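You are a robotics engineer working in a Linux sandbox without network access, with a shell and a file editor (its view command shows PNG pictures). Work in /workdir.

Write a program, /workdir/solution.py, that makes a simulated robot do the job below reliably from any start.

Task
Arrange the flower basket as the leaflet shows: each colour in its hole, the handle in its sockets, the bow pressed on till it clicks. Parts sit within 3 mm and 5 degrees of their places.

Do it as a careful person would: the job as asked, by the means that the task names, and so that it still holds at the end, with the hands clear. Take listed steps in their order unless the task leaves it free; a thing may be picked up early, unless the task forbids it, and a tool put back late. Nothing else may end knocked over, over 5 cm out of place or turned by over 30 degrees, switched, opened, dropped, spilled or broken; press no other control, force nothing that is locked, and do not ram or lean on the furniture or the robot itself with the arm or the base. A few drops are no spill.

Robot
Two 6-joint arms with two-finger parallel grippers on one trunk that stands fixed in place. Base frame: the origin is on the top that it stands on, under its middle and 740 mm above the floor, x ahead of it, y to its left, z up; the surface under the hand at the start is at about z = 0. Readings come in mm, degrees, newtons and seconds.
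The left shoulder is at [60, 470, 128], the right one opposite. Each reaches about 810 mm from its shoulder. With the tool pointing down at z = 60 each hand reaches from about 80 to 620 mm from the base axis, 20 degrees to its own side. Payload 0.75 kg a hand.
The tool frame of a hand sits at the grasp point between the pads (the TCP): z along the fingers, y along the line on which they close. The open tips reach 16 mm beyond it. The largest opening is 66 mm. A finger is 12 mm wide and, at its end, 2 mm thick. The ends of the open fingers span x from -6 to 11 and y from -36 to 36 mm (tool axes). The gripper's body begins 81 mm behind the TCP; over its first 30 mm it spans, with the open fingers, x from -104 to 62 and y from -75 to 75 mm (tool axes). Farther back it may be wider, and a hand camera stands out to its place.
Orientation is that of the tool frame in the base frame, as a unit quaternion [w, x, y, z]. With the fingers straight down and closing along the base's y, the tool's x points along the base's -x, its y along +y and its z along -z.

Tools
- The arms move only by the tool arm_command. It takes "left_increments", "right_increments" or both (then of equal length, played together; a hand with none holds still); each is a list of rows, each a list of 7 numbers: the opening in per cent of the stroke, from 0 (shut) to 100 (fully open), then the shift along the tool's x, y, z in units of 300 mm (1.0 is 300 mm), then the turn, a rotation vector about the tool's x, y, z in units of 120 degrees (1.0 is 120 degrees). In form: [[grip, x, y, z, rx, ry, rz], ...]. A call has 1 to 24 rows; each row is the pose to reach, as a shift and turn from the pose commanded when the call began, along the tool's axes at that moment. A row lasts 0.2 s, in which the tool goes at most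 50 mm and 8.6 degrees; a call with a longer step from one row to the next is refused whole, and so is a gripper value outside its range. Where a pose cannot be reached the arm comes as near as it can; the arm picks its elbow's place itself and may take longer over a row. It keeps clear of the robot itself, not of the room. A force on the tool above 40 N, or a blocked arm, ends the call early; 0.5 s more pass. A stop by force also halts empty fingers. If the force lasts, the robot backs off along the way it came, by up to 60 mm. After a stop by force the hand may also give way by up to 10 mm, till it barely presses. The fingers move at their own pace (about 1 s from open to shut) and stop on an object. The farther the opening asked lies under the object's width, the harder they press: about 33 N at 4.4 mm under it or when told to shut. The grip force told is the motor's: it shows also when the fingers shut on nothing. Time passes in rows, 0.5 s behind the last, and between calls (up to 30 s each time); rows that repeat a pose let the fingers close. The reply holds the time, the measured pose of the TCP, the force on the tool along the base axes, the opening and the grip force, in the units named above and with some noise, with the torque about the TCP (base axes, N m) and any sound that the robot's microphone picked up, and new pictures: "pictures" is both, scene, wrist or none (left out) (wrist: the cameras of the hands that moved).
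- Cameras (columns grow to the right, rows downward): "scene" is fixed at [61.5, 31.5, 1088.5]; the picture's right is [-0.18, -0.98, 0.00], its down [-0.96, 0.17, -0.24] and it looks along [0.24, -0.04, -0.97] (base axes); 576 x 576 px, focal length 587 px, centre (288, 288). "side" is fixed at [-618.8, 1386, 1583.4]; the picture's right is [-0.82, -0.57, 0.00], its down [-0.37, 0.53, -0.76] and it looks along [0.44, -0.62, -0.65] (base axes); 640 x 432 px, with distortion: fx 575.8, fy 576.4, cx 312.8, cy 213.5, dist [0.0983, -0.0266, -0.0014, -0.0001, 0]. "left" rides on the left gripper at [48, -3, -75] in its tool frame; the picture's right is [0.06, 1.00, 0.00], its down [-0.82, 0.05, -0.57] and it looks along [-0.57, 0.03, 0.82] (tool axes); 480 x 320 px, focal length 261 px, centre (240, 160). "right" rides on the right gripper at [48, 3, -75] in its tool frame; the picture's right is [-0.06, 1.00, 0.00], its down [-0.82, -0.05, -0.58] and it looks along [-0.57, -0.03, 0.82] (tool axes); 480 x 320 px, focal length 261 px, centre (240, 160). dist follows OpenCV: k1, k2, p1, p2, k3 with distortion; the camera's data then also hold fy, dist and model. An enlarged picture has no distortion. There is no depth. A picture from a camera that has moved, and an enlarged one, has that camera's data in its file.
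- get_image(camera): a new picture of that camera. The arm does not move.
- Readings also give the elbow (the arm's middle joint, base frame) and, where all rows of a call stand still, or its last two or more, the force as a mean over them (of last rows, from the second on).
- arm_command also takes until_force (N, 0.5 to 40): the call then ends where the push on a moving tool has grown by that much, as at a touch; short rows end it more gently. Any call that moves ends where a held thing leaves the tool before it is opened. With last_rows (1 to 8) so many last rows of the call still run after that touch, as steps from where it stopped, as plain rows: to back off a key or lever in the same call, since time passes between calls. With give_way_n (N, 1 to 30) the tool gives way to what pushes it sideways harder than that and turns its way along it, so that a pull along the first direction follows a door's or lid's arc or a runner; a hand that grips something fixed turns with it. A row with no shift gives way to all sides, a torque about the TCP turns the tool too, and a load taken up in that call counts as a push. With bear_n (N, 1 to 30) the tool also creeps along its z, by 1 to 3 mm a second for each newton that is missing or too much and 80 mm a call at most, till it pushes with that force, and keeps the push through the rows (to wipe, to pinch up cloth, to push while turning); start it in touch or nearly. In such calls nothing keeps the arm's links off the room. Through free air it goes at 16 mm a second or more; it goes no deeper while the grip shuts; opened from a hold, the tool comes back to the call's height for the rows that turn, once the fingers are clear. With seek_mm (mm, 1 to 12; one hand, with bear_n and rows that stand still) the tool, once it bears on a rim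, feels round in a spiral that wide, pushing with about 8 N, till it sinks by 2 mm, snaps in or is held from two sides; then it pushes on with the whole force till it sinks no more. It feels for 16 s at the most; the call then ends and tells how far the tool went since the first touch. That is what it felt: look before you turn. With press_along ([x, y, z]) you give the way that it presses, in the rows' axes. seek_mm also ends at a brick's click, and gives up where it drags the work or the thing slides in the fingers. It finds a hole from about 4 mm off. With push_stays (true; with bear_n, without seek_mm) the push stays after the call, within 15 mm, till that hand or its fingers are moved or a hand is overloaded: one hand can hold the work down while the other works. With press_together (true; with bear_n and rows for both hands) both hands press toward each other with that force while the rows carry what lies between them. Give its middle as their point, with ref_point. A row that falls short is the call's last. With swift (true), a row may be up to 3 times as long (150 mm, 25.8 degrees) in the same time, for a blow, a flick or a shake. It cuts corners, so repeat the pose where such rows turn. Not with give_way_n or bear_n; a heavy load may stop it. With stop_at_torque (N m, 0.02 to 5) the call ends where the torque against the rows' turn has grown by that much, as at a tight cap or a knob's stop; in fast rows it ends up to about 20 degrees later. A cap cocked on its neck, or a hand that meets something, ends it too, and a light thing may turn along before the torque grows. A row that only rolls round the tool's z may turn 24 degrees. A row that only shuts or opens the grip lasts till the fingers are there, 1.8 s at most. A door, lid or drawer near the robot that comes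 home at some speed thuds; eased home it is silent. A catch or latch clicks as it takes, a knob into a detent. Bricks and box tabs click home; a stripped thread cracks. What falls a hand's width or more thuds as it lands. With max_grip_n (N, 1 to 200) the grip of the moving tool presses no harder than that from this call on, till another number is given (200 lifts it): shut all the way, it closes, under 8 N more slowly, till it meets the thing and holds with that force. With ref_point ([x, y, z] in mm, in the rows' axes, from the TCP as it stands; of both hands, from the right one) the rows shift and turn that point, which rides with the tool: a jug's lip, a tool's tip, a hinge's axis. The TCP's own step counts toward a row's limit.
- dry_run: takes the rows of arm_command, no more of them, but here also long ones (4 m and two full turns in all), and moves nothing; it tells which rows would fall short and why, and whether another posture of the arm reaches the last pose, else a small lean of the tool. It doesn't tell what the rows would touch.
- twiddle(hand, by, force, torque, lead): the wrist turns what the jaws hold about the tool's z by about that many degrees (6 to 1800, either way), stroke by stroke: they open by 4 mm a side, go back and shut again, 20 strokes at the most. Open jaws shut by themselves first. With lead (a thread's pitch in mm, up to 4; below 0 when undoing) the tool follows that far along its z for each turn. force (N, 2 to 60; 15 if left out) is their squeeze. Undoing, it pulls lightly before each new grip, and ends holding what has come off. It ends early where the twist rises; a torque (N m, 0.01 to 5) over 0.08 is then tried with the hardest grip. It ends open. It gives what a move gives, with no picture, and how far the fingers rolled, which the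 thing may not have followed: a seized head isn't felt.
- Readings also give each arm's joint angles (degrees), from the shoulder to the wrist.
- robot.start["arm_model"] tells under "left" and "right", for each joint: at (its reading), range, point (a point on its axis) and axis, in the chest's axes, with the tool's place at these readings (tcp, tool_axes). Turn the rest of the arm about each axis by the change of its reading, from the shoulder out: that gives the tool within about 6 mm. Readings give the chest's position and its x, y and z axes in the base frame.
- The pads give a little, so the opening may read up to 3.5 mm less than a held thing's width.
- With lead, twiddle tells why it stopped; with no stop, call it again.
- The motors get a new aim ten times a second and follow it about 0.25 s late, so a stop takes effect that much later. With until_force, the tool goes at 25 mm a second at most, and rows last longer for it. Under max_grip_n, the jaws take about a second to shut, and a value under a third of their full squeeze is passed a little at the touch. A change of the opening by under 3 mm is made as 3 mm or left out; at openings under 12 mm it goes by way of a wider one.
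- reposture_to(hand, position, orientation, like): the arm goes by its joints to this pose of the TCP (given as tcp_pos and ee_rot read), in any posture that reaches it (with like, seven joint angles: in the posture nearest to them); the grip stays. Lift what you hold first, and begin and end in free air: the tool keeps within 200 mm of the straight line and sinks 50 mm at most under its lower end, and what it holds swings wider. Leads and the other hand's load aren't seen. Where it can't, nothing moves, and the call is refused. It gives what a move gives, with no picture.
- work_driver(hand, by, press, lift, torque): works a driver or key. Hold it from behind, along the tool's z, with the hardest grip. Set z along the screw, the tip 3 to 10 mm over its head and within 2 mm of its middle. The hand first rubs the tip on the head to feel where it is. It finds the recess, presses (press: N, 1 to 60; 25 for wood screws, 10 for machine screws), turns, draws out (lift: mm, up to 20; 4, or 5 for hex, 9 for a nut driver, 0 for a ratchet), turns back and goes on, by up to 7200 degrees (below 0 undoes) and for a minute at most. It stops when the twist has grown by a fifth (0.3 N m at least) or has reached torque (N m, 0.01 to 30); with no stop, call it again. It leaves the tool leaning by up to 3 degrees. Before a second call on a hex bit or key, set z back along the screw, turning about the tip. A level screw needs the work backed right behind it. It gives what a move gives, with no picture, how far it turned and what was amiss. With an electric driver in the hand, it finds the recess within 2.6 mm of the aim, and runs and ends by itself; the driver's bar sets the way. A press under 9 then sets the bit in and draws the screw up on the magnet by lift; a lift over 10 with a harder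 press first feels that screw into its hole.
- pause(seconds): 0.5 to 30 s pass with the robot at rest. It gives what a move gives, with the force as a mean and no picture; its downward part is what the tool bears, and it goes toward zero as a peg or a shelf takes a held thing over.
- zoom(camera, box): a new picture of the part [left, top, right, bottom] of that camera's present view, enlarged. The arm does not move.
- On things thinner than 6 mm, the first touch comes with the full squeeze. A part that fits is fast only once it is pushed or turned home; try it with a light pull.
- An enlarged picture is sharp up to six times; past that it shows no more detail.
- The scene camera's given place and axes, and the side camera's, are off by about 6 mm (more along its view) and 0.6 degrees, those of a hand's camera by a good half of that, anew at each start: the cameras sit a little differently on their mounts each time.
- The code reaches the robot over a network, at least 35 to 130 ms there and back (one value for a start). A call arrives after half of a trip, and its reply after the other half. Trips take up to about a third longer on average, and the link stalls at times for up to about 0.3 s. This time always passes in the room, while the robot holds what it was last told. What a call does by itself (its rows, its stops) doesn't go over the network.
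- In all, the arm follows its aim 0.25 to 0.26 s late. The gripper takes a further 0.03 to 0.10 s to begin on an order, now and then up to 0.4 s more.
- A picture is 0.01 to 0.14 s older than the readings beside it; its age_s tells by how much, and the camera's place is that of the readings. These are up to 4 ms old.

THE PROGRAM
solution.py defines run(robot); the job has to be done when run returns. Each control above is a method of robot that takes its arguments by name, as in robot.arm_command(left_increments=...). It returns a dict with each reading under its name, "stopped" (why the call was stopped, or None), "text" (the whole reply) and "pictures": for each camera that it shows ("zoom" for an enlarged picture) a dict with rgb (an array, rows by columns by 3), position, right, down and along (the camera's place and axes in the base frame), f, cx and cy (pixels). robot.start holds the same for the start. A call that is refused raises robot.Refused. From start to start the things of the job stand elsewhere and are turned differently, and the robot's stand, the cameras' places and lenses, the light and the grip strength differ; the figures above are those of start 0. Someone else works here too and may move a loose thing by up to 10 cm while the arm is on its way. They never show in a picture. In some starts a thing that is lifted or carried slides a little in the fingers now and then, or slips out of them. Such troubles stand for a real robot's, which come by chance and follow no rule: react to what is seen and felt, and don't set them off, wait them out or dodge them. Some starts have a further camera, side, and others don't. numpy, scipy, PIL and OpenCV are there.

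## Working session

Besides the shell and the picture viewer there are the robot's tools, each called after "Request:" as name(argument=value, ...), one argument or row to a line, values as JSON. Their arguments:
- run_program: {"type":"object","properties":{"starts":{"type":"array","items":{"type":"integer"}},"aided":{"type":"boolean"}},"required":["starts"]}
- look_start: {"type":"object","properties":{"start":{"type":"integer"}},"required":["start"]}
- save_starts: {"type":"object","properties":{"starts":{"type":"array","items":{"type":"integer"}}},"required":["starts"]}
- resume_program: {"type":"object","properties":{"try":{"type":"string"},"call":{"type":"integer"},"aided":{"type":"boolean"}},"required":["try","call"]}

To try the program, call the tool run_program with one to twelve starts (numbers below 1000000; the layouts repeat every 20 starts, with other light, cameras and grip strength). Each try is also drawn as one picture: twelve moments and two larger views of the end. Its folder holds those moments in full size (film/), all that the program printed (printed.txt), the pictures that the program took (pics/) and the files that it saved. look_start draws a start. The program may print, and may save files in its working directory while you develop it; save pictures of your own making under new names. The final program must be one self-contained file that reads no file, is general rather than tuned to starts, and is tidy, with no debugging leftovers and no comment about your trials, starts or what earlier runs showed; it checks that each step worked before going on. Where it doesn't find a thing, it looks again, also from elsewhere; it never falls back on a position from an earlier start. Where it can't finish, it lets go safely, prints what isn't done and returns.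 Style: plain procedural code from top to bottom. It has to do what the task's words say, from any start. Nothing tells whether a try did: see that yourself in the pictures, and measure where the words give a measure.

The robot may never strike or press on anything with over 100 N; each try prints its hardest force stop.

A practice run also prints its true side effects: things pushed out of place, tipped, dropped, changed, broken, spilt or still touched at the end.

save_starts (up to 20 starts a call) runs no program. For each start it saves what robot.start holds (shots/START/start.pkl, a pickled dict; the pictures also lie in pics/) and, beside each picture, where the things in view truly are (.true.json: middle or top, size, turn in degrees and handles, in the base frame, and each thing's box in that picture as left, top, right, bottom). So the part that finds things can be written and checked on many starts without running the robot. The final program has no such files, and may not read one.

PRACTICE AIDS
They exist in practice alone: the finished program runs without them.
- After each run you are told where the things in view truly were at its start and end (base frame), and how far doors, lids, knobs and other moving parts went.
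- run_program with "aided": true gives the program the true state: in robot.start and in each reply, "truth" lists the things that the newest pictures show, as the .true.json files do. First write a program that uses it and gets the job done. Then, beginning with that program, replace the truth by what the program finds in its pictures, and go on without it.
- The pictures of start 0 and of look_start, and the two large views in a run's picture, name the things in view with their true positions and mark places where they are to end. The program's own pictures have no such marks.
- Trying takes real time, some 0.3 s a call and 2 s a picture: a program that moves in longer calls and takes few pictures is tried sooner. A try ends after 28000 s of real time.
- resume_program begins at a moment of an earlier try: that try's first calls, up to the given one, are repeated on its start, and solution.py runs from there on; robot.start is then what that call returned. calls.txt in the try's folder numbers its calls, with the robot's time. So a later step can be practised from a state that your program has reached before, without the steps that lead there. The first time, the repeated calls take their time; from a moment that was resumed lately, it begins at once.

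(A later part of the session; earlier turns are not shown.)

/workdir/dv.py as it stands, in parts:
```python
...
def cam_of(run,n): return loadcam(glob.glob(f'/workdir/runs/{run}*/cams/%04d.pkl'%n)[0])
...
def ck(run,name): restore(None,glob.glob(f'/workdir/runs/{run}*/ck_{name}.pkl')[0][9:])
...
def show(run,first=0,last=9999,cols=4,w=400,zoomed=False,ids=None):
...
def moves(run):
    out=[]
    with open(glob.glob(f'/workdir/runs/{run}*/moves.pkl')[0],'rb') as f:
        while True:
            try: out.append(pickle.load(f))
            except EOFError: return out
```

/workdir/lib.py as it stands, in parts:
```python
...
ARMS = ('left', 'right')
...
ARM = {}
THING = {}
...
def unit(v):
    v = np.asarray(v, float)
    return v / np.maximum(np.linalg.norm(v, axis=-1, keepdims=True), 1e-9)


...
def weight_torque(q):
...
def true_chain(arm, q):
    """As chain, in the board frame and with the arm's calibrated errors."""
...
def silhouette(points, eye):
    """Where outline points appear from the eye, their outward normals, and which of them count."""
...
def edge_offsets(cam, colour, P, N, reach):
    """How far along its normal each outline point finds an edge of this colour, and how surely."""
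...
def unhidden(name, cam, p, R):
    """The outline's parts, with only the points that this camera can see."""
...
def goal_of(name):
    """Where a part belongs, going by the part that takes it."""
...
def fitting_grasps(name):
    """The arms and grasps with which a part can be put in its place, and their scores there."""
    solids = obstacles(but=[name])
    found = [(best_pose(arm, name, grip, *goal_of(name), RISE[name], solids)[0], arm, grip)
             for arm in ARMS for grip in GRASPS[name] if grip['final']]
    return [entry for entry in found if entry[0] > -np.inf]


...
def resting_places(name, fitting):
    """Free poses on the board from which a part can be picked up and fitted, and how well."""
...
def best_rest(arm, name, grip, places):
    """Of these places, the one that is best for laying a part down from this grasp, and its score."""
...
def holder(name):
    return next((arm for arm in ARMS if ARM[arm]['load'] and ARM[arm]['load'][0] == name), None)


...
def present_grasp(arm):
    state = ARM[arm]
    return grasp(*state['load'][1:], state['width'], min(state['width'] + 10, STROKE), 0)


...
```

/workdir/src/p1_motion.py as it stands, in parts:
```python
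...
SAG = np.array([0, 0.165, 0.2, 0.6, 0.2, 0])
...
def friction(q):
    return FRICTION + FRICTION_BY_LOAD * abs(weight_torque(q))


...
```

```bash
cd /workdir; ./lg 019_start8 'TROUBLE|miss |seated|CHECK.*_over|STOP|text|missing|lay|width' 150 | tail -90; ./lg 019_start13 . 200 | tail -14
```

```text
[106 92s] missing basket False
[106 92s] missing block False
[106 92s] missing red False
[106 92s] missing yellow False
[106 92s] missing blue False
[106 92s] missing pink False
[106 92s] missing white False
[106 92s] missing purple False
[106 92s] missing green False
[106 92s] missing orange False
[106 92s] missing handle False
[106 92s] missing bow False
[136 162s] width 55.3
[145 184s] CHECKPOINT block_over real 243s
[148 184s] miss [-0.09  0.44 31.76 -0.62  0.44 30.36]
[158 191s] miss [ 0.01  0.18 20.97 -0.75  0.18 20.98]
[169 199s] miss [ 0.05  0.68 18.12 -0.05  0.68 18.17]
[174 203s] miss [-0.09  0.7  26.67 -0.1   0.7  26.54]
[180 207s] miss [ 0.04 -0.88 20.74  0.36 -0.88 21.35]
[191 214s] miss [-0.89  0.15  9.27 -1.43  0.16 10.62]
[200 222s] seated block [-0.81  0.13 -0.42] [-0.42 -0.08  0.  ]
[226 260s] width 19.2
[229 263s] lay red -6.79 [-45. 230.  17.]
[253 299s] width 18.2
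[262 315s] CHECKPOINT red_over real 408s
[265 315s] miss [-0.56  1.3  40.33]
[272 320s] miss [-0.16 -0.23 30.99]
[279 324s] miss [-0.41  0.18 22.27]
[291 334s] seated red [ 0.31 -0.42  0.34] [ 4.31 -0.61  0.01]
[319 368s] width 18.5
[329 393s] CHECKPOINT yellow_over real 508s
[332 393s] miss [-0.73 -0.98 40.91]
[339 398s] miss [-1.06 -0.84 29.06]
[344 402s] miss [-1.18 -0.09 39.49]
[354 409s] miss [ 1.59  0.29 32.97]
[359 413s] miss [ 0.61 -0.15 40.55]
[367 418s] miss [-0.65 -0.02 29.78]
[378 426s] miss [-0.76 -0.02 23.47]
[390 436s] seated yellow [-0.75  1.51  0.4 ] [-1.52 -0.33 -0.  ]
[417 477s] width 18.2
[426 496s] CHECKPOINT blue_over real 648s
[429 496s] miss [ 0.95 -2.04 41.54]
[436 501s] miss [-0.01  0.28 30.45]
[447 508s] miss [ 0.25  0.6  23.76]
[459 519s] seated blue [ 1.49  0.19 -0.05] [ 0.76 -0.29  0.  ]
[483 551s] width 18.9
[492 573s] CHECKPOINT pink_over real 748s
[495 573s] miss [-0.84 -0.23 37.74]
[502 578s] miss [-0.15  0.61 29.59]
[513 585s] miss [-0.05 -0.48 20.97]
[524 595s] seated pink [-0.67  1.06  0.35] [-1.35  1.71 -0.  ]
[552 641s] width 18.2
[561 659s] CHECKPOINT white_over real 853s
[564 659s] miss [-0.64  0.49 38.97]
[573 665s] miss [ 0.48  0.29 30.91]
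[582 670s] miss [-0.65 -0.56 20.89]
[593 680s] seated white [1.52 2.48 0.29] [-2.05  0.94 -0.01]
[619 719s] width 18.5
[628 738s] CHECKPOINT purple_over real 964s
[631 738s] miss [ 0.3  -1.11 37.17]
[640 744s] miss [ 1.04  1.21 31.48]
[645 749s] miss [-0.43 -0.26 38.49]
[655 756s] miss [ 0.22 -0.44 29.89]
[663 761s] miss [ 0.15  0.37 24.42]
[675 772s] seated purple [-1.53 -2.08  0.29] [ 1.34 -1.54  0.  ]
[702 811s] width 19.2
[712 834s] CHECKPOINT green_over real 1091s
[715 834s] miss [-0.33  2.9  38.23]
[725 841s] miss [ 0.19 -0.61 30.87]
[736 848s] miss [-0.09  0.52 21.28]
[748 859s] seated green [-1.35  1.79  4.08] [-1.3 -0.9 -0. ]
[748 859s] TROUBLE the green does not sit in its place
[775 899s] width 18.5
[784 917s] CHECKPOINT green_over real 1190s
[787 917s] miss [ 0.01 -1.04 35.45]
[800 928s] miss [ 2.47 -1.86 24.19]
[805 932s] TROUBLE the block is not where it was
[806 935s] lay green -inf None
[806 935s] TROUBLE there is no place to lay the green down
[806 935s] lay green -inf None
[806 935s] TROUBLE there is no place to lay the green down
[806 935s] lay green -inf None
[806 935s] TROUBLE there is no place to lay the green down
[215 242s] lay red -inf None
[215 242s] TROUBLE there is no place to lay the red down
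[215 242s] CHECKPOINT red real 324s
[215 242s] lay red -inf None
[215 242s] TROUBLE there is no place to lay the red down
[215 242s] CHECKPOINT red real 326s
[215 242s] lay red -inf None
[215 242s] TROUBLE there is no place to lay the red down
[215 242s] CHECKPOINT red real 328s
[215 242s] lay red -inf None
[215 242s] TROUBLE there is no place to lay the red down
[215 242s] CHECKPOINT red real 329s
[215 242s] lay red -inf None
[215 242s] TROUBLE there is no place to lay the red down
```

```bash
cd /workdir && ./lg 019_start8 . 210 | awk -F'[][ ]' '$2>=329 && $2<=392' | grep -v travel | cut -c1-200; echo; ./lg 019_start8 . 210 | awk -F'[][ ]' '$2>=725 && $2<=806' | grep -v 'travel\|shifts' | cut -c1-200 | head -36
```

```text
[329 393s] CHECKPOINT yellow_over real 508s
[332 393s] anchor block [0.98 0.96 0.91] [-0.1   0.15  0.  ] [-0.  -0.   0.1]
[332 393s] shifts [ 0.   0.1 -0. ] [ 0.1 -0.  -0.2] [-0.2 -0.  -0.3] [0.2  0.23 0.2 ]
[332 393s] load yellow score 0.6 shares [0.89 1.   0.8 ] in hand [ 2.28 -0.65  8.36] change [ 0.52 -0.23 -0.34] [-0.11 -0.62  0.06]
[332 393s] miss [-0.73 -0.98 40.91]
[336 398s] home_in [[-0.47 -0.09 -0.  ]] [0.08 0.09 0.18]
[339 398s] anchor block [0.98 0.47 0.89] [ 0.14 -0.2   0.  ] [-0.   -0.   -0.03]
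[339 398s] shifts [ 0.2 -0.1  0. ] [-0.  -0.7 -2. ] [-0.3  0.  -0.4] [0.2  0.21 0.2 ]
[339 398s] load yellow score 0.57 shares [0.84 0.99 0.82] in hand [ 3.86 -0.39  9.64] change [1.58 0.26 1.28] [-0.19  0.27  0.14]
[339 398s] miss [-1.06 -0.84 29.06]
[344 402s] anchor block [0.98 1.   0.9 ] [-0.16  0.19  0.  ] [ 0.   -0.    0.05]
[344 402s] shifts [ 0.   0.1 -0. ] [ 0.2 -0.2 -0.6] [-0.3  0.2 -0.3] [0.2  0.22 0.2 ]
[344 402s] load yellow score 0.61 shares [0.71 0.97 0.79] in hand [ 2.6  -0.56  8.71] change [-1.27 -0.17 -0.93] [ 0.11 -0.12 -0.08]
[344 402s] miss [-1.18 -0.09 39.49]
[351 409s] home_in [[1.77 0.31 1.5 ]] [ 0.48 -0.68 -0.19]
[354 409s] anchor block [0.98 1.   0.94] [-0.05  0.01  0.  ] [ 0.   -0.   -0.03]
[354 409s] shifts [-0.   0.1 -0. ] [ 0.1 -0.1 -0.3] [-0.2  0.1 -0.3] [0.2  0.21 0.2 ]
[354 409s] load yellow score 0.58 shares [0.91 0.98 0.81] in hand [ 2.33 -0.47  8.32] change [-0.26  0.09 -0.39] [-0.11 -0.07  0.08]
[354 409s] miss [ 1.59  0.29 32.97]
[359 413s] anchor block [0.98 1.   0.93] [-0.02 -0.03  0.  ] [ 0.   -0.    0.01]
[359 413s] shifts [-0.1  0.1 -0. ] [ 0.2 -0.1 -0.3] [-0.3  0.1 -0.3] [0.2  0.23 0.2 ]
[359 413s] load yellow score 0.59 shares [0.59 0.95 0.8 ] in hand [ 2.33 -0.67  8.21] change [-0.   -0.21 -0.11] [-0.03  0.03  0.02]
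[359 413s] miss [ 0.61 -0.15 40.55]
[364 418s] home_in [[-0.33  0.17 -0.59]] [-0.26  0.34 -0.12]
[367 418s] anchor block [0.98 1.   0.86] [0.06 0.07 0.  ] [ 0.   -0.   -0.03]
[367 418s] shifts [ 0.   0.1 -0. ] [ 0.1 -0.2 -0.6] [-0.3  0.2 -0.3] [0.2 0.2 0.2]
[367 418s] load yellow score 0.57 shares [0.77 1.   0.82] in hand [ 2.72 -0.38  8.71] change [0.39 0.29 0.51] [ 0.04  0.03 -0.03]
[367 418s] miss [-0.65 -0.02 29.78]
[372 423s] home_in [[ 0.72 -1.27  0.23]] [ 0.11 -0.56 -0.29]
[375 426s] home_in [[-0.68 -0.01  2.47]] [ 0.24 -0.94 -0.69]
[378 426s] anchor block [0.98 0.98 0.83] [-0.09 -0.05  0.  ] [ 0. -0.  0.]
[378 426s] shifts [-0.1  0.   0. ] [ 0.2 -0.1 -0.5] [-0.3  0.2 -0.3] [0.2 0.2 0.2]
[378 426s] load yellow score 0.58 shares [0.82 1.   0.82] in hand [ 2.76 -0.44  8.68] change [ 0.03 -0.06 -0.03] [-0.18 -0.01  0.13]
[378 426s] miss [-0.76 -0.02 23.47]
[378 426s] CHECKPOINT yellow_in real 565s
[384 432s] home_in [[0.71 0.4  0.38]] [-1.06 -0.45 -0.29]
[384 432s] down [0.71 0.39 2.38] [-0.4 -0.8  2.1] 
[390 436s] refit yellow score 0.73 shares [1.   0.94 0.93] p [-17.08  18.14  96.61] z [-0.01  0.03  1.  ] moved [-0.98 -0.03 -1.97] 0.48
[390 436s] seated yellow [-0.75  1.51  0.4 ] [-1.52 -0.33 -0.  ]

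[725 841s] anchor block [0.85 0.89 0.86] [-0.02 -0.35  0.  ] [-0.   -0.   -0.19]
[725 841s] load green score 0.38 shares [0.   0.85 0.66] in hand [3.26 0.32 9.1 ] change [ 0.31 -0.02  0.66] [-0.11 -0.05  0.03]
[725 841s] miss [ 0.19 -0.61 30.87]
[730 846s] home_in [[ 0.13 -1.05  0.16]] [ 0.26 -0.53  0.01]
[733 848s] home_in [[-0.17  1.27  0.26]] [ 0.58 -0.55  0.15]
[736 848s] anchor block [0.82 0.47 0.71] [0.22 0.   0.  ] [-0.   -0.    0.03]
[736 848s] load green score 0.38 shares [0.   0.89 0.7 ] in hand [4.34 0.44 9.41] change [1.07 0.12 0.31] [ 0.19 -0.91 -0.05]
[736 848s] miss [-0.09  0.52 21.28]
[736 848s] CHECKPOINT green_in real 1113s
[742 854s] home_in [[ 0.48 -0.59  7.54]] [-0.53 -0.86  0.62]
[742 854s] down [ 0.49 -0.59  8.88] [ 2.8 -4.   1.4] 
[748 859s] refit green score 0.6 shares [0.   0.89 0.82] p [ 14.7  -13.7  124.88] z [-0.02  0.02  1.  ] moved [-0.49  1.56 -5.32] 0.77
[748 859s] seated green [-1.35  1.79  4.08] [-1.3 -0.9 -0. ]
[748 859s] TROUBLE the green does not sit in its place
[757 872s] CHECKPOINT green real 1150s
[761 880s] refit green score 0.79 shares [0.95 0.94] p [ 14.11 -14.51 124.63] z [-0.03  0.01  1.  ] moved [-0.6  -0.82 -0.25] 0.63
[761 880s] plan green -3.73 right [2.5 0.  8. ] [-0.26 -0.   -0.97] True
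[766 889s] refit green score 0.85 shares [0.96 0.95 0.94] p [ 14.03 -14.41 124.82] z [-0.03  0.01  1.  ] moved [-0.07  0.1   0.19] 0.25
[774 897s] home_in [[0.57 0.48 0.05]] [-0.12  0.71  0.09]
[775 899s] width 18.5
[778 904s] load green score 0.65 shares [0.84] in hand [3.38 0.01 7.12] change [ 0.38 -0.12  0.17] [-0.33  0.18  0.09]
[778 904s] bring green -1.83
[784 917s] CHECKPOINT green_over real 1190s
[787 917s] anchor block [0.81 0.85 0.69] [-0.1   0.27  0.  ] [ 0.   -0.   -0.27]
[787 917s] load green score 0.42 shares [0.   0.95 0.95] in hand [3.07 0.11 8.11] change [-0.31  0.1   0.99] [-0.04  0.1   0.01]
[787 917s] miss [ 0.01 -1.04 35.45]
[797 928s] home_in [[ 0.22 -0.09 -1.09]] [-0.06 -0.36 -0.02]
[800 928s] anchor block [0.11 0.56 0.34] [ 1.37 -0.25  0.  ] [-0.   -0.    0.05]
[800 928s] load green score 0.36 shares [0.   0.92 0.75] in hand [ 2.22 -0.04  7.44] change [-0.85 -0.14 -0.67] [ 0.74 -0.18 -0.2 ]
[800 928s] miss [ 2.47 -1.86 24.19]
[805 932s] anchor block [0.09 0.18 0.09] [ 0.52 -0.57  0.  ] [ 0.   -0.   -0.02]
[805 932s] TROUBLE the block is not where it was
[806 935s] CHECKPOINT green real 1233s
[806 935s] lay green -inf None
[806 935s] TROUBLE there is no place to lay the green down
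[806 935s] CHECKPOINT green real 1234s
```

```bash
cd /workdir && python3 -c "
from dv import *
ck('019_start8','green_in')
show('019_start8',ids=[338,339,734,735,736,747,748,760,761,798,799,800],cols=4,w=400)"
```

```text
(no output)
```

View /workdir/pics/a.png

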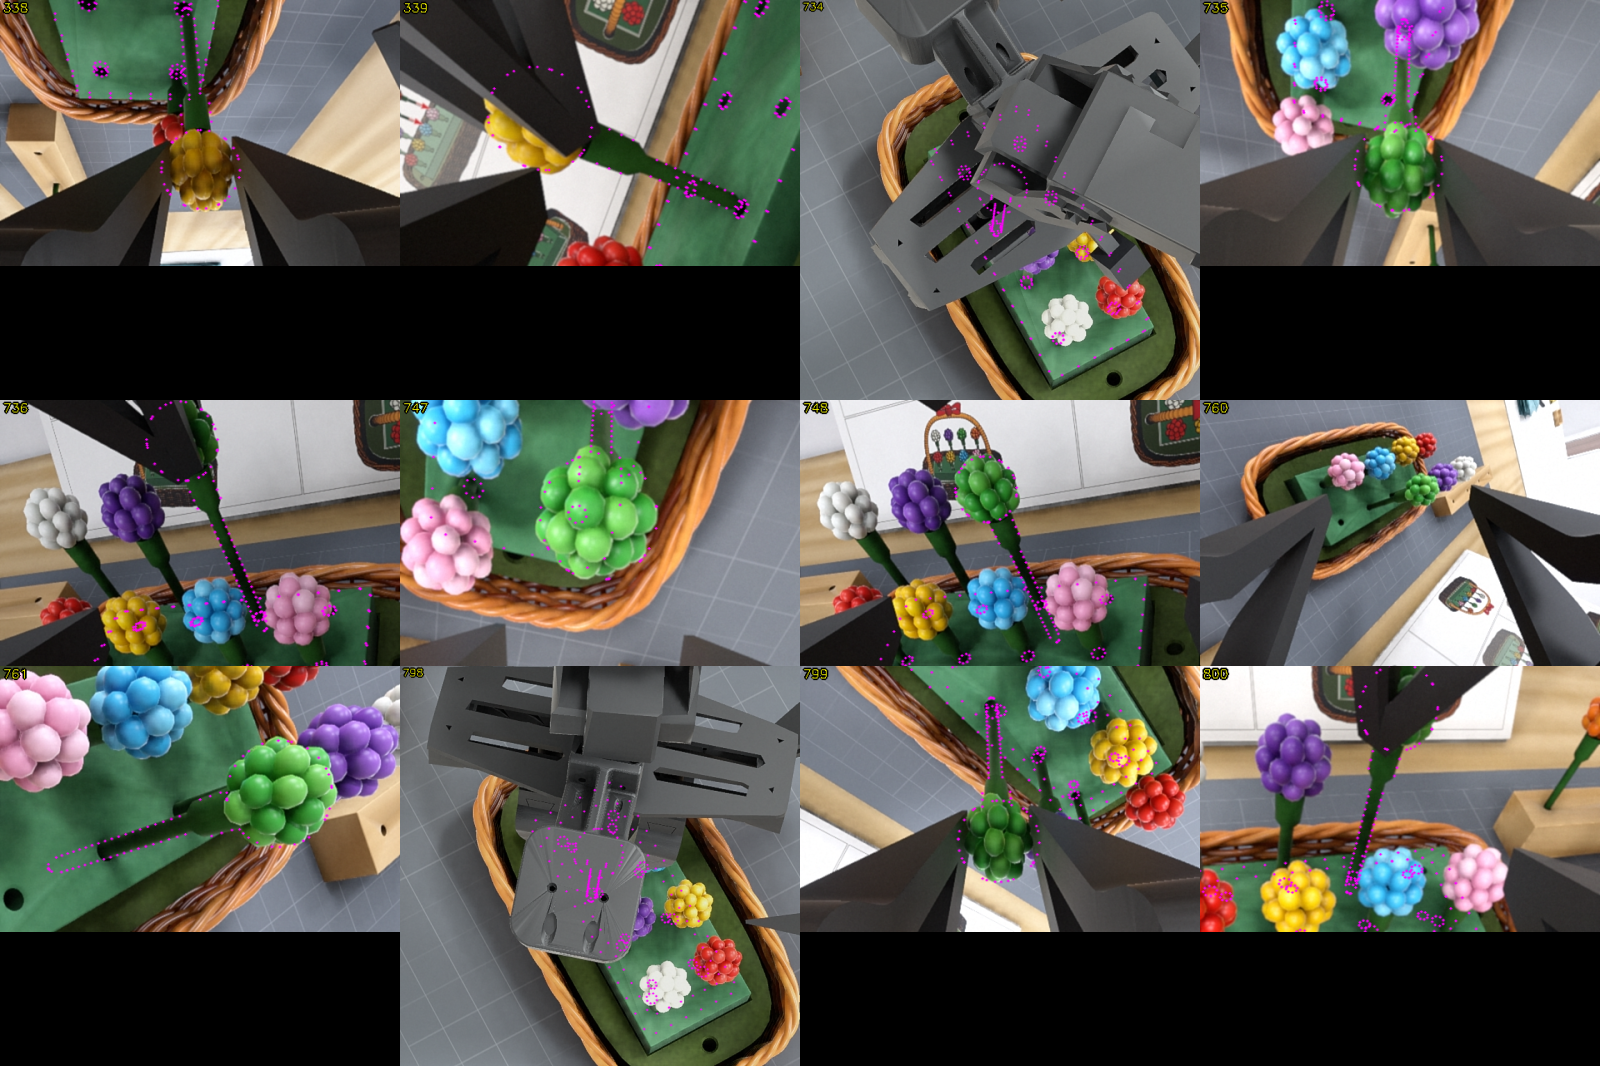

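```bash
cd /workdir && cat > t23.py <<'E'
from dv import *
for n in ('purple_in','green_in','green_over'):
    ck('019_start8',n); R=THING['block']['R']; print(n,np.abs(R.T@R-np.eye(3)).max())
ck('019_start8','green_in')
M=moves('019_start8')
def tip(m,q): 
    p,R=true_chain(m['arm'],q)[:2]; return p+R@(ARM['right']['load'][1]-89.5*ARM['right']['load'][2][:,2])
for m in M:
    if 725<m['n']<745 or 344<m['n']<352: print(m['n'],len(m['aims']),'da',m['aims'][-1]-m['a0'],'dq',m['q']-m['q0'],'a-q',m['aims'][-1]-m['q'],tip(m,m['q']),m['force'])
E
python3 t23.py
```

```text
purple_in 0.00434870993321379
green_in 0.1110110241735145
green_over 0.1110110241735145Traceback (most recent call last):
  File "/workdir/t23.py", line 9, in <module>
    if 725<m['n']<745 or 344<m['n']<352: print(m['n'],len(m['aims']),'da',m['aims'][-1]-m['a0'],'dq',m['q']-m['q0'],'a-q',m['aims'][-1]-m['q'],tip(m,m['q']),m['force'])
                                                                                                                                               ~~~^^^^^^^^^^
  File "/workdir/t23.py", line 7, in tip
    p,R=true_chain(m['arm'],q)[:2]; return p+R@(ARM['right']['load'][1]-89.5*ARM['right']['load'][2][:,2])
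                                                ~~~~~~~~~~~~~~~~~~~~^^^
TypeError: 'NoneType' object is not subscriptable
```

```bash
cd /workdir && cat > t23.py <<'E'
from dv import *
ck('019_start8','yellow_in')
M=moves('019_start8'); a=[a for a in ARMS if ARM[a]['load']][0]; L=ARM[a]['load']
def tip(m,q): 
    p,R=true_chain(m['arm'],q)[:2]; return p+R@(L[1]-61.5*L[2][:,2])-goal_of('yellow')[0]+61.5*Z
print(ARM[a]['q'],friction(ARM[a]['q']))
for m in M:
    if 339<m['n']<385 and m['arm']==a: print(m['n'],len(m['aims']),'da',m['aims'][-1]-m['a0'],'dq',m['q']-m['q0'],'a-q',m['aims'][-1]-m['q']+SAG*weight_torque(m['q']),tip(m,m['q']).round(1))
E
python3 t23.py | sed 's/  */ /g; s/0\./\./g'
```

```text
[ 53.34 25.92 79.52 31.3 52.66 -56.89] [.3 .75 .5 .22 .15 .3 ]
340 8 da [-.19 -2.17 -2.9 -1.12 2.09 2.3 ] dq [-.01 -.43 -2.02 -.69 2.22 1.68] a-q [ .08 -1. -.3 -.29 -.2 .28] [-1.2 . 44.4]
341 2 da [ .08 .31 1.9 .58 -1.22 -1.33] dq [ . -.16 1.32 .48 -1.31 -.79] a-q [ .15 -.54 .27 -.2 -.11 -.26] [-1.5 -.3 39.4]
345 1 da [ . . .54 .04 -.79 -.35] dq [ .01 . .38 -. -.89 -.53] a-q [ .14 -.54 .44 -.15 -.01 -.08] [ .8 .6 37.8]
346 1 da [ . . .63 .24 -.41 -.18] dq [ .02 .01 .72 .02 -.51 -.21] a-q [ .12 -.55 .35 .07 .08 -.05] [ .2 -.9 33.6]
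347 1 da [ . 1.4 . .26 -.09 -.15] dq [ .01 .25 .17 .39 -.03 .04] a-q [ .11 .6 .18 -.07 .02 -.24] [-1.6 -.7 3.7]
348 1 da [ . . .03 . -.28 -.41] dq [-.03 .15 .05 -.19 -.21 -.15] a-q [ .14 .45 .16 .12 -.05 -.49] [-.2 -1.1 28.8]
349 1 da [ . -1.54 . .19 -.06 -.18] dq [ .03 -.35 .06 .48 -.09 -.68] a-q [ .11 -.74 .11 -.17 -.02 .01] [-.9 .7 32.7]
350 1 da [ . . .25 -.63 -.28 .81] dq [-.01 -.04 -. -.56 -.03 .41] a-q [ .12 -.7 .36 -.24 -.26 .4 ] [ .5 -.7 32.3]
351 1 da [ .24 . .24 . -.34 .17] dq [ .01 -. .02 -.01 -.32 .02] a-q [ .35 -.7 .58 -.23 -.28 .55] [ 1.5 .1 32.4]
355 7 da [-.14 -.02 -3.16 -.89 2.99 1.99] dq [-.01 -.29 -2.19 -1.24 2.65 2.39] a-q [ .22 -.42 -.39 .11 .07 .15] [ 1.1 -1.3 44.9]
356 5 da [ .13 .97 1.88 .41 -1.38 -1.1 ] dq [ .13 .24 .6 .29 -.8 -.51] a-q [ .22 .31 .89 .23 -.52 -.44] [ .3 -.3 39.9]
360 1 da [ . .48 .2 .23 -.18 -.2 ] dq [ .01 .22 .32 .24 -.52 -.63] a-q [ .21 .58 .76 .22 -.18 -.02] [ .6 .3 36.6]
361 1 da [ . .05 .3 .15 -.14 . ] dq [ .01 .12 .2 .17 -.2 -.04] a-q [ .19 .51 .85 .21 -.11 .02] [ .1 .4 34.6]
362 1 da [ . .06 .28 .04 -.18 -.06] dq [-. .05 .44 .19 -.08 -.01] a-q [ .2 .51 .69 .07 -.21 -.02] [-1.5 -.8 31.7]
363 1 da [ . .1 .11 . -.42 -.26] dq [ .02 .07 -.02 . -.18 .02] a-q [ .18 .54 .82 .07 -.45 -.3 ] [-1. -.2 31.3]
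364 1 da [ . . .19 . -.32 -.3 ] dq [-.02 .17 .01 .04 -.12 -.05] a-q [ .2 .37 1.01 .02 -.64 -.55] [-.6 -. 29.8]
368 1 da [ . . .09 . -.19 -.25] dq [-. .02 .57 -.02 -.57 -.76] a-q [ .2 .35 .53 .05 -.27 -.04] [ .1 -.9 26.5]
369 1 da [ . -1.64 . .17 -.09 .8 ] dq [ .01 -.34 .03 -.18 -.05 .8 ] a-q [ .19 -.95 .5 .4 -.31 -.05] [ .2 -1.1 29.3]
370 1 da [ . . .07 .33 -.18 -.91] dq [ .02 -.04 -.04 .42 -.07 -.53] a-q [ .17 -.91 .61 .31 -.41 -.43] [-.3 .5 3.6]
371 1 da [ . -.07 .33 . -.33 -.1 ] dq [-. -.02 .03 .18 -.24 -.19] a-q [ .17 -.96 .91 .13 -.5 -.34] [ .2 1.5 31.2]
372 1 da [ . -.01 .22 -.62 . .7 ] dq [ .01 -.38 .75 -.47 -.47 .19] a-q [ .17 -.59 .38 -.02 -.03 .16] [ .7 -1.3 29.7]
373 1 da [ .33 . .54 . -.9 .13] dq [ .14 -.08 .35 -.09 -.57 .1 ] a-q [ .36 -.51 .57 .07 -.36 .18] [ .7 -.8 28.7]
374 1 da [ .21 . .52 . -.77 .04] dq [ .07 .02 .04 .02 -.34 -.01] a-q [ .49 -.53 1.05 .05 -.79 .23] [ 1.1 .3 28.6]
375 1 da [ .12 . .47 . -.43 .05] dq [ .23 -.04 1.04 .11 -1.1 -. ] a-q [ .38 -.49 .48 -.05 -.12 .28] [-.6 -. 23.5]
379 1 da [ . 1.73 . -.09 -.25 .16] dq [ .03 .6 .2 -.08 -.29 .11] a-q [ .35 .65 .28 -.05 -.08 .33] [-.8 -.9 16.6]
380 1 da [ .04 .4 . . -.45 . ] dq [ .03 .53 -.03 .03 -.4 -.07] a-q [ .37 .52 .31 -.08 -.13 .4 ] [ .1 -.1 12. ]
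381 1 da [ .03 .37 . . -.16 -.74] dq [ .03 .29 -.04 -.09 -.09 -.13] a-q [ .37 .61 .35 .01 -.19 -.21] [ .4 -.1 9.4]
382 1 da [ .06 .35 .04 . -.19 -.1 ] dq [ .07 .22 .01 .05 -.19 -.28] a-q [ .36 .74 .38 -.05 -.19 -.04] [.3 .5 7.5]
383 1 da [ . .28 .14 . -.18 . ] dq [ .03 .51 .04 -.2 -.02 .25] a-q [ .33 .51 .48 .16 -.35 -.28] [-.2 -.6 2. ]
384 1 da [ .05 . .02 . -.22 -.08] dq [ .03 .01 -.04 -.02 -.32 .02] a-q [ .35 .5 .54 .18 -.25 -.39] [.9 .4 2.4]
```

```bash
cd /workdir && for s in 8 2 13; do echo == $s; ./lg 019_start$s . 210 | sed -n '/refit basket/,/seated block/p' | grep -E 'refit basket|anchor|miss |home_in|seated|down' | sed 's/  */ /g' | cut -c1-150; done; python3 -c "
from dv import *
ck('019_start8','block_in')
show('019_start8',ids=[167,168,169,198,199,200],cols=3,w=520)"
```

```text
== 8
[117 135s] refit basket score 0.79 shares [0.97 1. ] p [ 0.49 0.16 44.67] z [-0. -0.01 1. ] moved [ 0.64 -0.27 0.03] 0.11
[135 161s] home_in [[-0.7 0.31 -0.4 ]] [0.14 0.29 0.08]
[148 184s] anchor basket [0.98 0. 0.88] [0.14 0.25 0. ] [-0. 0. 0.28]
[148 184s] miss [-0.09 0.44 31.76 -0.62 0.44 30.36]
[155 191s] home_in [[ 0.15 0.02 0.56]
[158 191s] anchor basket [0.96 0. 0.94] [0.2 0.14 0. ] [0. 0. 0.11]
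[158 191s] miss [ 0.01 0.18 20.97 -0.75 0.18 20.98]
[163 196s] home_in [[-0.52 -0.02 -0.83]
[166 199s] home_in [[0.2 0.11 6.34]
[169 199s] anchor basket [0.98 0. 0.94] [ 0.18 -0.16 0. ] [0. 0. 0.1]
[169 199s] miss [ 0.05 0.68 18.12 -0.05 0.68 18.17]
[174 203s] anchor basket [0.97 0. 0.94] [-0.07 0.13 0. ] [ 0. 0. -0.04]
[174 203s] miss [-0.09 0.7 26.67 -0.1 0.7 26.54]
[177 207s] home_in [[-0.15 -0.56 -0.05]
[180 207s] anchor basket [0.96 0. 1. ] [0.01 0.07 0. ] [0. 0. 0.01]
[180 207s] miss [ 0.04 -0.88 20.74 0.36 -0.88 21.35]
[185 212s] home_in [[0.61 0.86 0.17]
[188 214s] home_in [[-0.77 -0.04 -0.75]
[191 214s] anchor basket [0.99 0. 1. ] [-0.05 -0.06 -0. ] [0. 0. 0.01]
[191 214s] miss [-0.89 0.15 9.27 -1.43 0.16 10.62]
[194 218s] home_in [[-0.9 0.15 1.73]
[194 218s] down [-0.89 0.17 0.73 -0.65 0.17 0.5 ] [0.1 0.8 3.7] 
[200 222s] seated block [-0.81 0.13 -0.42] [-0.42 -0.08 0. ]
== 2
[114 139s] refit basket score 0.81 shares [0.95 1. ] p [ 0.11 0.23 44.82] z [ 0. -0. 1.] moved [0.21 0.41 0.08] 0.03
[133 169s] home_in [[-0.08 -0.16 -0.31]] [-0.31 0.9 0.19]
[146 193s] anchor basket [0.33 0. 0.97] [ 0.38 -0.61 0. ] [ 0. 0. -0.03]
[146 193s] miss [-1.29 1.58 28.95 -1.45 1.58 27.45]
[152 199s] home_in [[-0.02 -0.43 0.28]
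[155 199s] anchor basket [0.33 0. 0.94] [0.08 0.18 0. ] [-0. -0. 0.11]
[155 199s] miss [ 0.02 -0.69 20.68 -0.13 -0.69 20.63]
[160 204s] home_in [[-0.37 -0.41 0.98]
[163 207s] home_in [[-0.65 0.15 5.61]
[166 207s] anchor basket [0.42 0. 1. ] [-0.24 0.06 -0. ] [ 0. -0. 0.03]
[166 207s] miss [-0.4 0.21 16.1 -0.24 0.21 17.29]
[171 212s] anchor basket [0.33 0. 0.97] [-0.31 0.21 0. ] [-0. 0. -0.16]
[171 212s] miss [ 0.27 -0.22 26.8 0.14 -0.22 26.73]
[178 219s] home_in [[-0.69 0.23 -1.62]
[181 219s] anchor basket [0.33 0. 0.97] [ 0.39 -0.04 -0. ] [ 0. -0. 0.07]
[181 219s] miss [-1. 0.31 19.32 -1.17 0.31 19.07]
[186 223s] anchor basket [0.33 0. 0.94] [-0.03 -0.1 -0. ] [0. 0. 0.01]
[186 223s] miss [ 1.18 0.6 29.74 1.29 0.6 29.39]
[191 228s] home_in [[-0.41 0.3 -0.07]
[194 228s] anchor basket [0.33 0. 0.89] [ 0.08 0.04 -0. ] [ 0. -0. -0.02]
[194 228s] miss [-0.3 0.15 20.28 0.28 0.16 21.52]
[199 233s] home_in [[-0. 0.45 -1.75]
[202 236s] home_in [[-0.09 -0.25 -1.02]
[205 236s] anchor basket [0.25 0. 0.94] [-0.14 -0.2 -0. ] [ 0. -0. 0.03]
[205 236s] miss [ 0.08 -0.23 9.29 -0.56 -0.23 10.49]
[208 239s] home_in [[-0.1 0.85 1.92]
[208 239s] down [-0.1 0.86 0.92 -0.24 0.86 1.01] [-2.5 4. 1.2] 
[214 244s] seated block [ 0.31 0.91 -0.09] [-0.2 -0.01 -0.09]
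== 13
[123 129s] refit basket score 0.82 shares [0.95 1. ] p [-0.08 0.36 44.59] z [ 0. -0. 1.] moved [ 0.17 -0.22 -0.08] 0.07
[141 152s] home_in [[ 0.35 -0.67 0.44]] [-0.35 0.64 -0.2 ]
[155 177s] anchor basket [0.95 0. 0.91] [ 0.63 -0.08 0. ] [0. 0. 0.11]
[155 177s] miss [-1.38 1.6 28.89 -1.88 1.61 27.26]
[162 183s] home_in [[ 0.89 -0.12 0.57]
[165 183s] anchor basket [1. 0. 0.89] [-0.08 0.08 0. ] [0. 0. 0.04]
[165 183s] miss [ 0.7 -0.35 20.6 0.1 -0.34 22.23]
[170 187s] home_in [[ 0.04 0.55 -1.77]
[173 190s] home_in [[-0.22 -0.66 0.34]
[176 190s] anchor basket [0.89 0. 0.84] [-0.09 -0.09 0. ] [ 0. 0. -0.05]
[176 190s] miss [-0.06 -0.86 10.32 -0.01 -0.83 13.12]
[180 193s] home_in [[-0.66 0.06 0.45]
[180 193s] down [-0.66 0.07 -0.55 -0.54 0.07 0.48] [-3.1 4.4 1.4] 
[186 198s] seated block [-0.4 0.37 -0.43] [-0.09 -0.22 0. ]
```

View /workdir/pics/a.png

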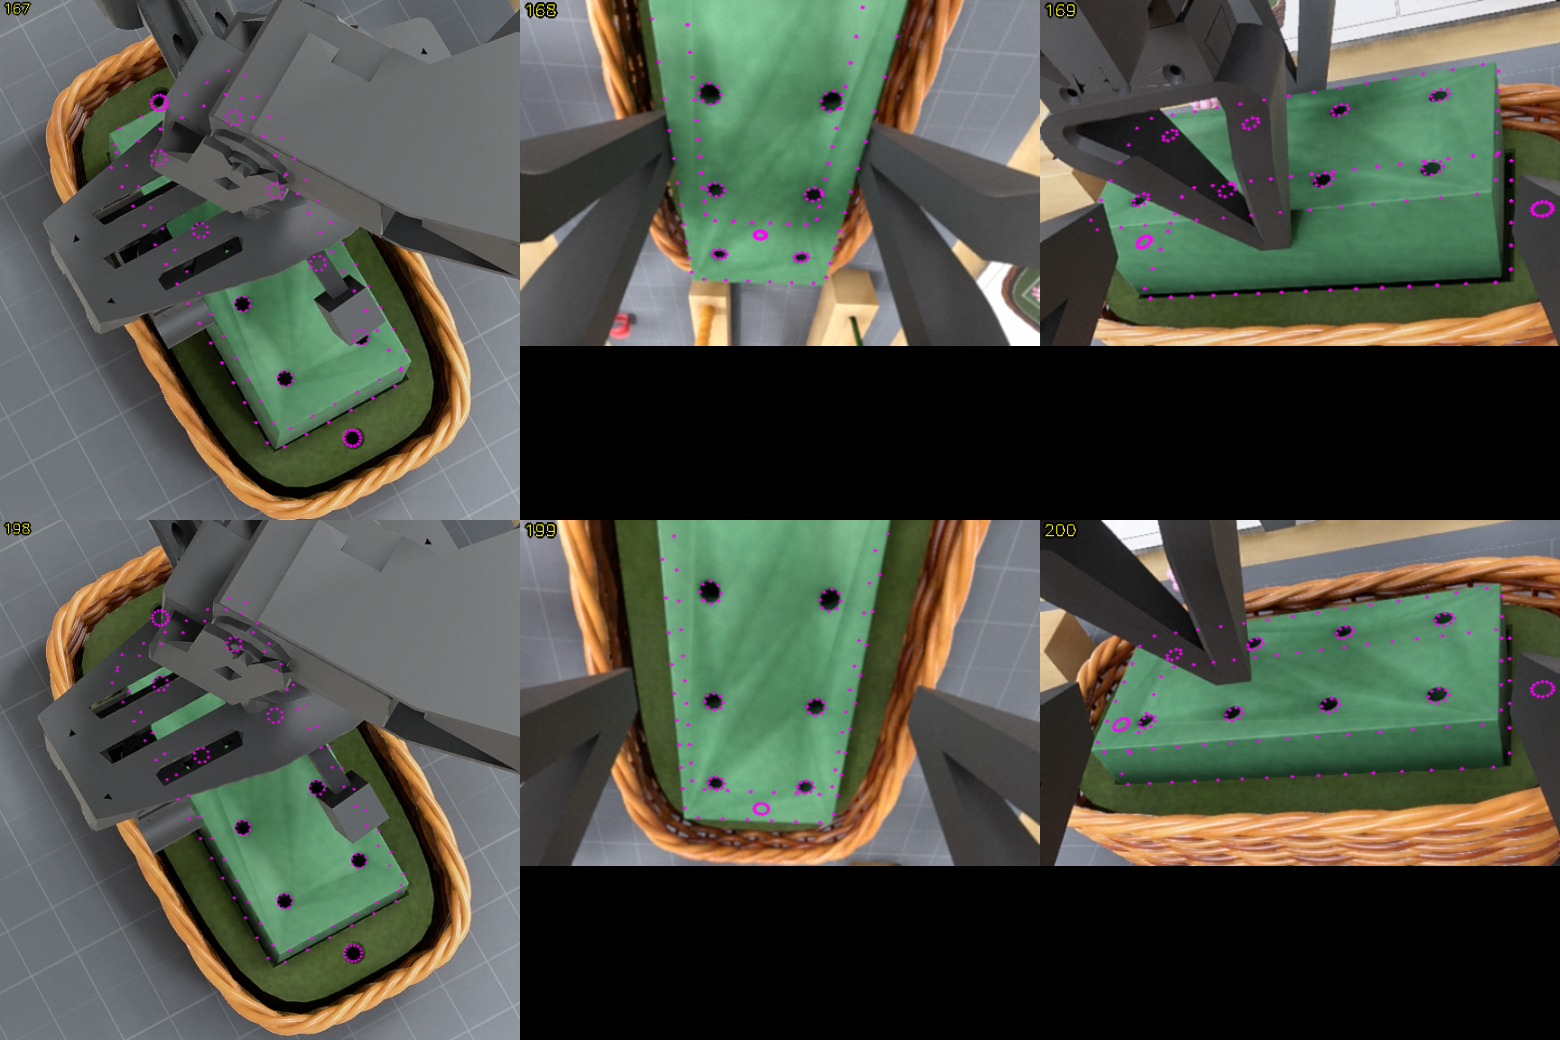

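```bash
cd /workdir && cat > t24.py <<'E'
from dv import *
def offs(c,name,p,R):
    out=[]
    for colour,rough,pts in unhidden(name,c,p,R):
        if not len(pts): continue
        P,N,_=silhouette(pts,(c['p']-p)@R); o,s,px=edge_offsets(c,colour,p+P@R.T,N@R.T,1.5)
        N2=unit(np.cross(pts[:,3:6],-Z)); k=(N*N2).sum(1)
        out.append([np.median((o/k)[(s>.5)&(N2@d>.7)]) if ((s>.5)&(N2@d>.7)).sum()>1 else np.nan for d in (X,-X,Y,-Y)])
    return np.array(out).ravel()
for s,ids,ids2 in ((8,(113,117),(198,199,200)),(2,(110,114),(212,213,214)),(13,(119,123),(184,185,186))):
    run='019_start%d'%s; ck(run,'red')
    have=[int(f[-8:-4]) for f in sorted(glob.glob(f'runs/{run}/fits/*.pkl'))]
    for n in have:
        c=cam_of(run,n); name,p,R,cp=pickle.load(open(f'runs/{run}/fits/%04d.pkl'%n,'rb'))[-1]
        if n<=ids[1] and name=='basket':
            b=THING.pop('block'); print(s,n,c['name'],name,offs(dict(c,p=cp),name,p,R)); THING['block']=b
        if n in ids2 or (name=='block' and n<ids[1]+20): print(s,n,c['name'],name,offs(dict(c,p=cp),name,p,R))
E
python3 t24.py
```

```text
8 117 right basket [  nan -0.29  0.41   nan  0.67 -0.33  0.22  0.43]
8 118 scene block [ 0.06  0.04  0.14 -0.02 -0.3  -0.01 -0.24  0.02]
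8 121 left block [ 0.53  0.23  0.3   0.37  0.98 -0.6   0.56  0.08]
8 128 left block [ 0.25  0.12 -0.07  0.43 -0.07 -0.    0.13   nan]
8 198 scene block [ 0.05  0.11  0.17 -0.06  0.11 -0.25   nan -0.23]
8 199 left block [ 0.37  0.02  0.04  0.3   0.51 -0.03  0.66   nan]
8 200 right block [-0.43  0.93 -0.43  0.73 -1.13  1.62 -0.62  1.75]
2 114 right basket [ 0.33 -0.62  0.22 -0.57  0.4   0.03  0.69  0.12]
2 115 scene block [-0.23  0.37  0.16 -0.01 -0.43  0.39  0.34 -0.43]
2 118 left block [ 0.65 -0.08  0.32  0.47  0.34 -0.23 -0.39  0.96]
2 125 left block [-0.    0.26  0.21  0.12 -0.28  0.27   nan  0.22]
2 212 scene block [ 0.15 -0.27   nan   nan]
2 213 left block [0.1  0.21 0.12 0.21 0.01 0.07 0.39  nan]
2 214 right block [ 0.14  0.04  0.03  0.12 -0.44  0.88 -0.13  0.53]
13 123 left basket [ 0.43 -0.6   0.01 -0.17  0.32  0.46  0.41  0.36]
13 124 scene block [-0.08  0.23  0.19 -0.09 -0.42  0.23 -0.07 -0.14]
13 127 left block [ 0.59  0.06  0.16  0.68  0.23 -0.83  0.04  0.16]
13 133 left block [ 0.12  0.32  0.21  0.28 -0.24  0.27  0.23   nan]
13 184 scene block [-0.02  0.12  0.37 -0.29   nan  0.04   nan -0.66]
13 185 left block [0.23 0.13 0.34 0.04 0.38 0.19 0.99  nan]
13 186 right block [ 0.88  0.45 -0.06  0.84 -0.17  0.6  -0.56  1.01]
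```

```bash
cd /workdir && ./lg 019_start13 'plan|load red|width' | tail -3;  ./lg 019_start2 'plan|load blue|width' | tail -3; cat > t25.py <<'E'
from dv import *
for run,name in (('019_start13','red'),('019_start2','blue')):
    ck(run,name); arm=holder(name); g=present_grasp(arm); print(g['p'],g['R'][:,2],g['opening'])
    p,R,l=resting_places(name,fitting_grasps(name)); print(len(p),l[:3],l[-3:])
    for up in (0,1,2,3,5):
        print(up,best_rest(arm,name,g,(p+up*Z,R,l))[0])
E
python3 t25.py
```

```text
[199 219s] plan red -10.22 left [2.5 0.  8. ] [-1. -0. -0.] False
[212 239s] width 20.4
[215 242s] load red score 0.57 shares [0.91] in hand [ 2.52 -0.06  5.87] change [-0.    0.26 -0.12] [0.   0.18 1.2 ]
[383 442s] plan blue -12.32 right [2.5 0.  8. ] [-0.98 -0.   -0.17] False
[396 466s] width 18.5
[399 469s] load blue score 0.56 shares [0.89] in hand [ 2.25 -0.19  5.93] change [1.11 0.04 0.63] [ 0.38  0.43 -2.14]
[ 2.52 -0.06  5.87] [-1.   -0.01  0.  ] 29.2
160 [-5.22 -5.22 -5.26] [-6.25 -6.28 -6.28]
0 -inf
1 -6.303292385363189
2 -6.302107779632025
3 -6.300931852582872
5 -6.298605705807569
[ 2.25 -0.19  5.93] [-0.98  0.04 -0.17] 28.4
160 [-5.81 -5.81 -5.82] [-7.84 -7.87 -7.87]
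0 -inf
1 -7.024356086842142
2 -7.023041019521336
3 -7.021736353425574
5 -7.019157786344144
```

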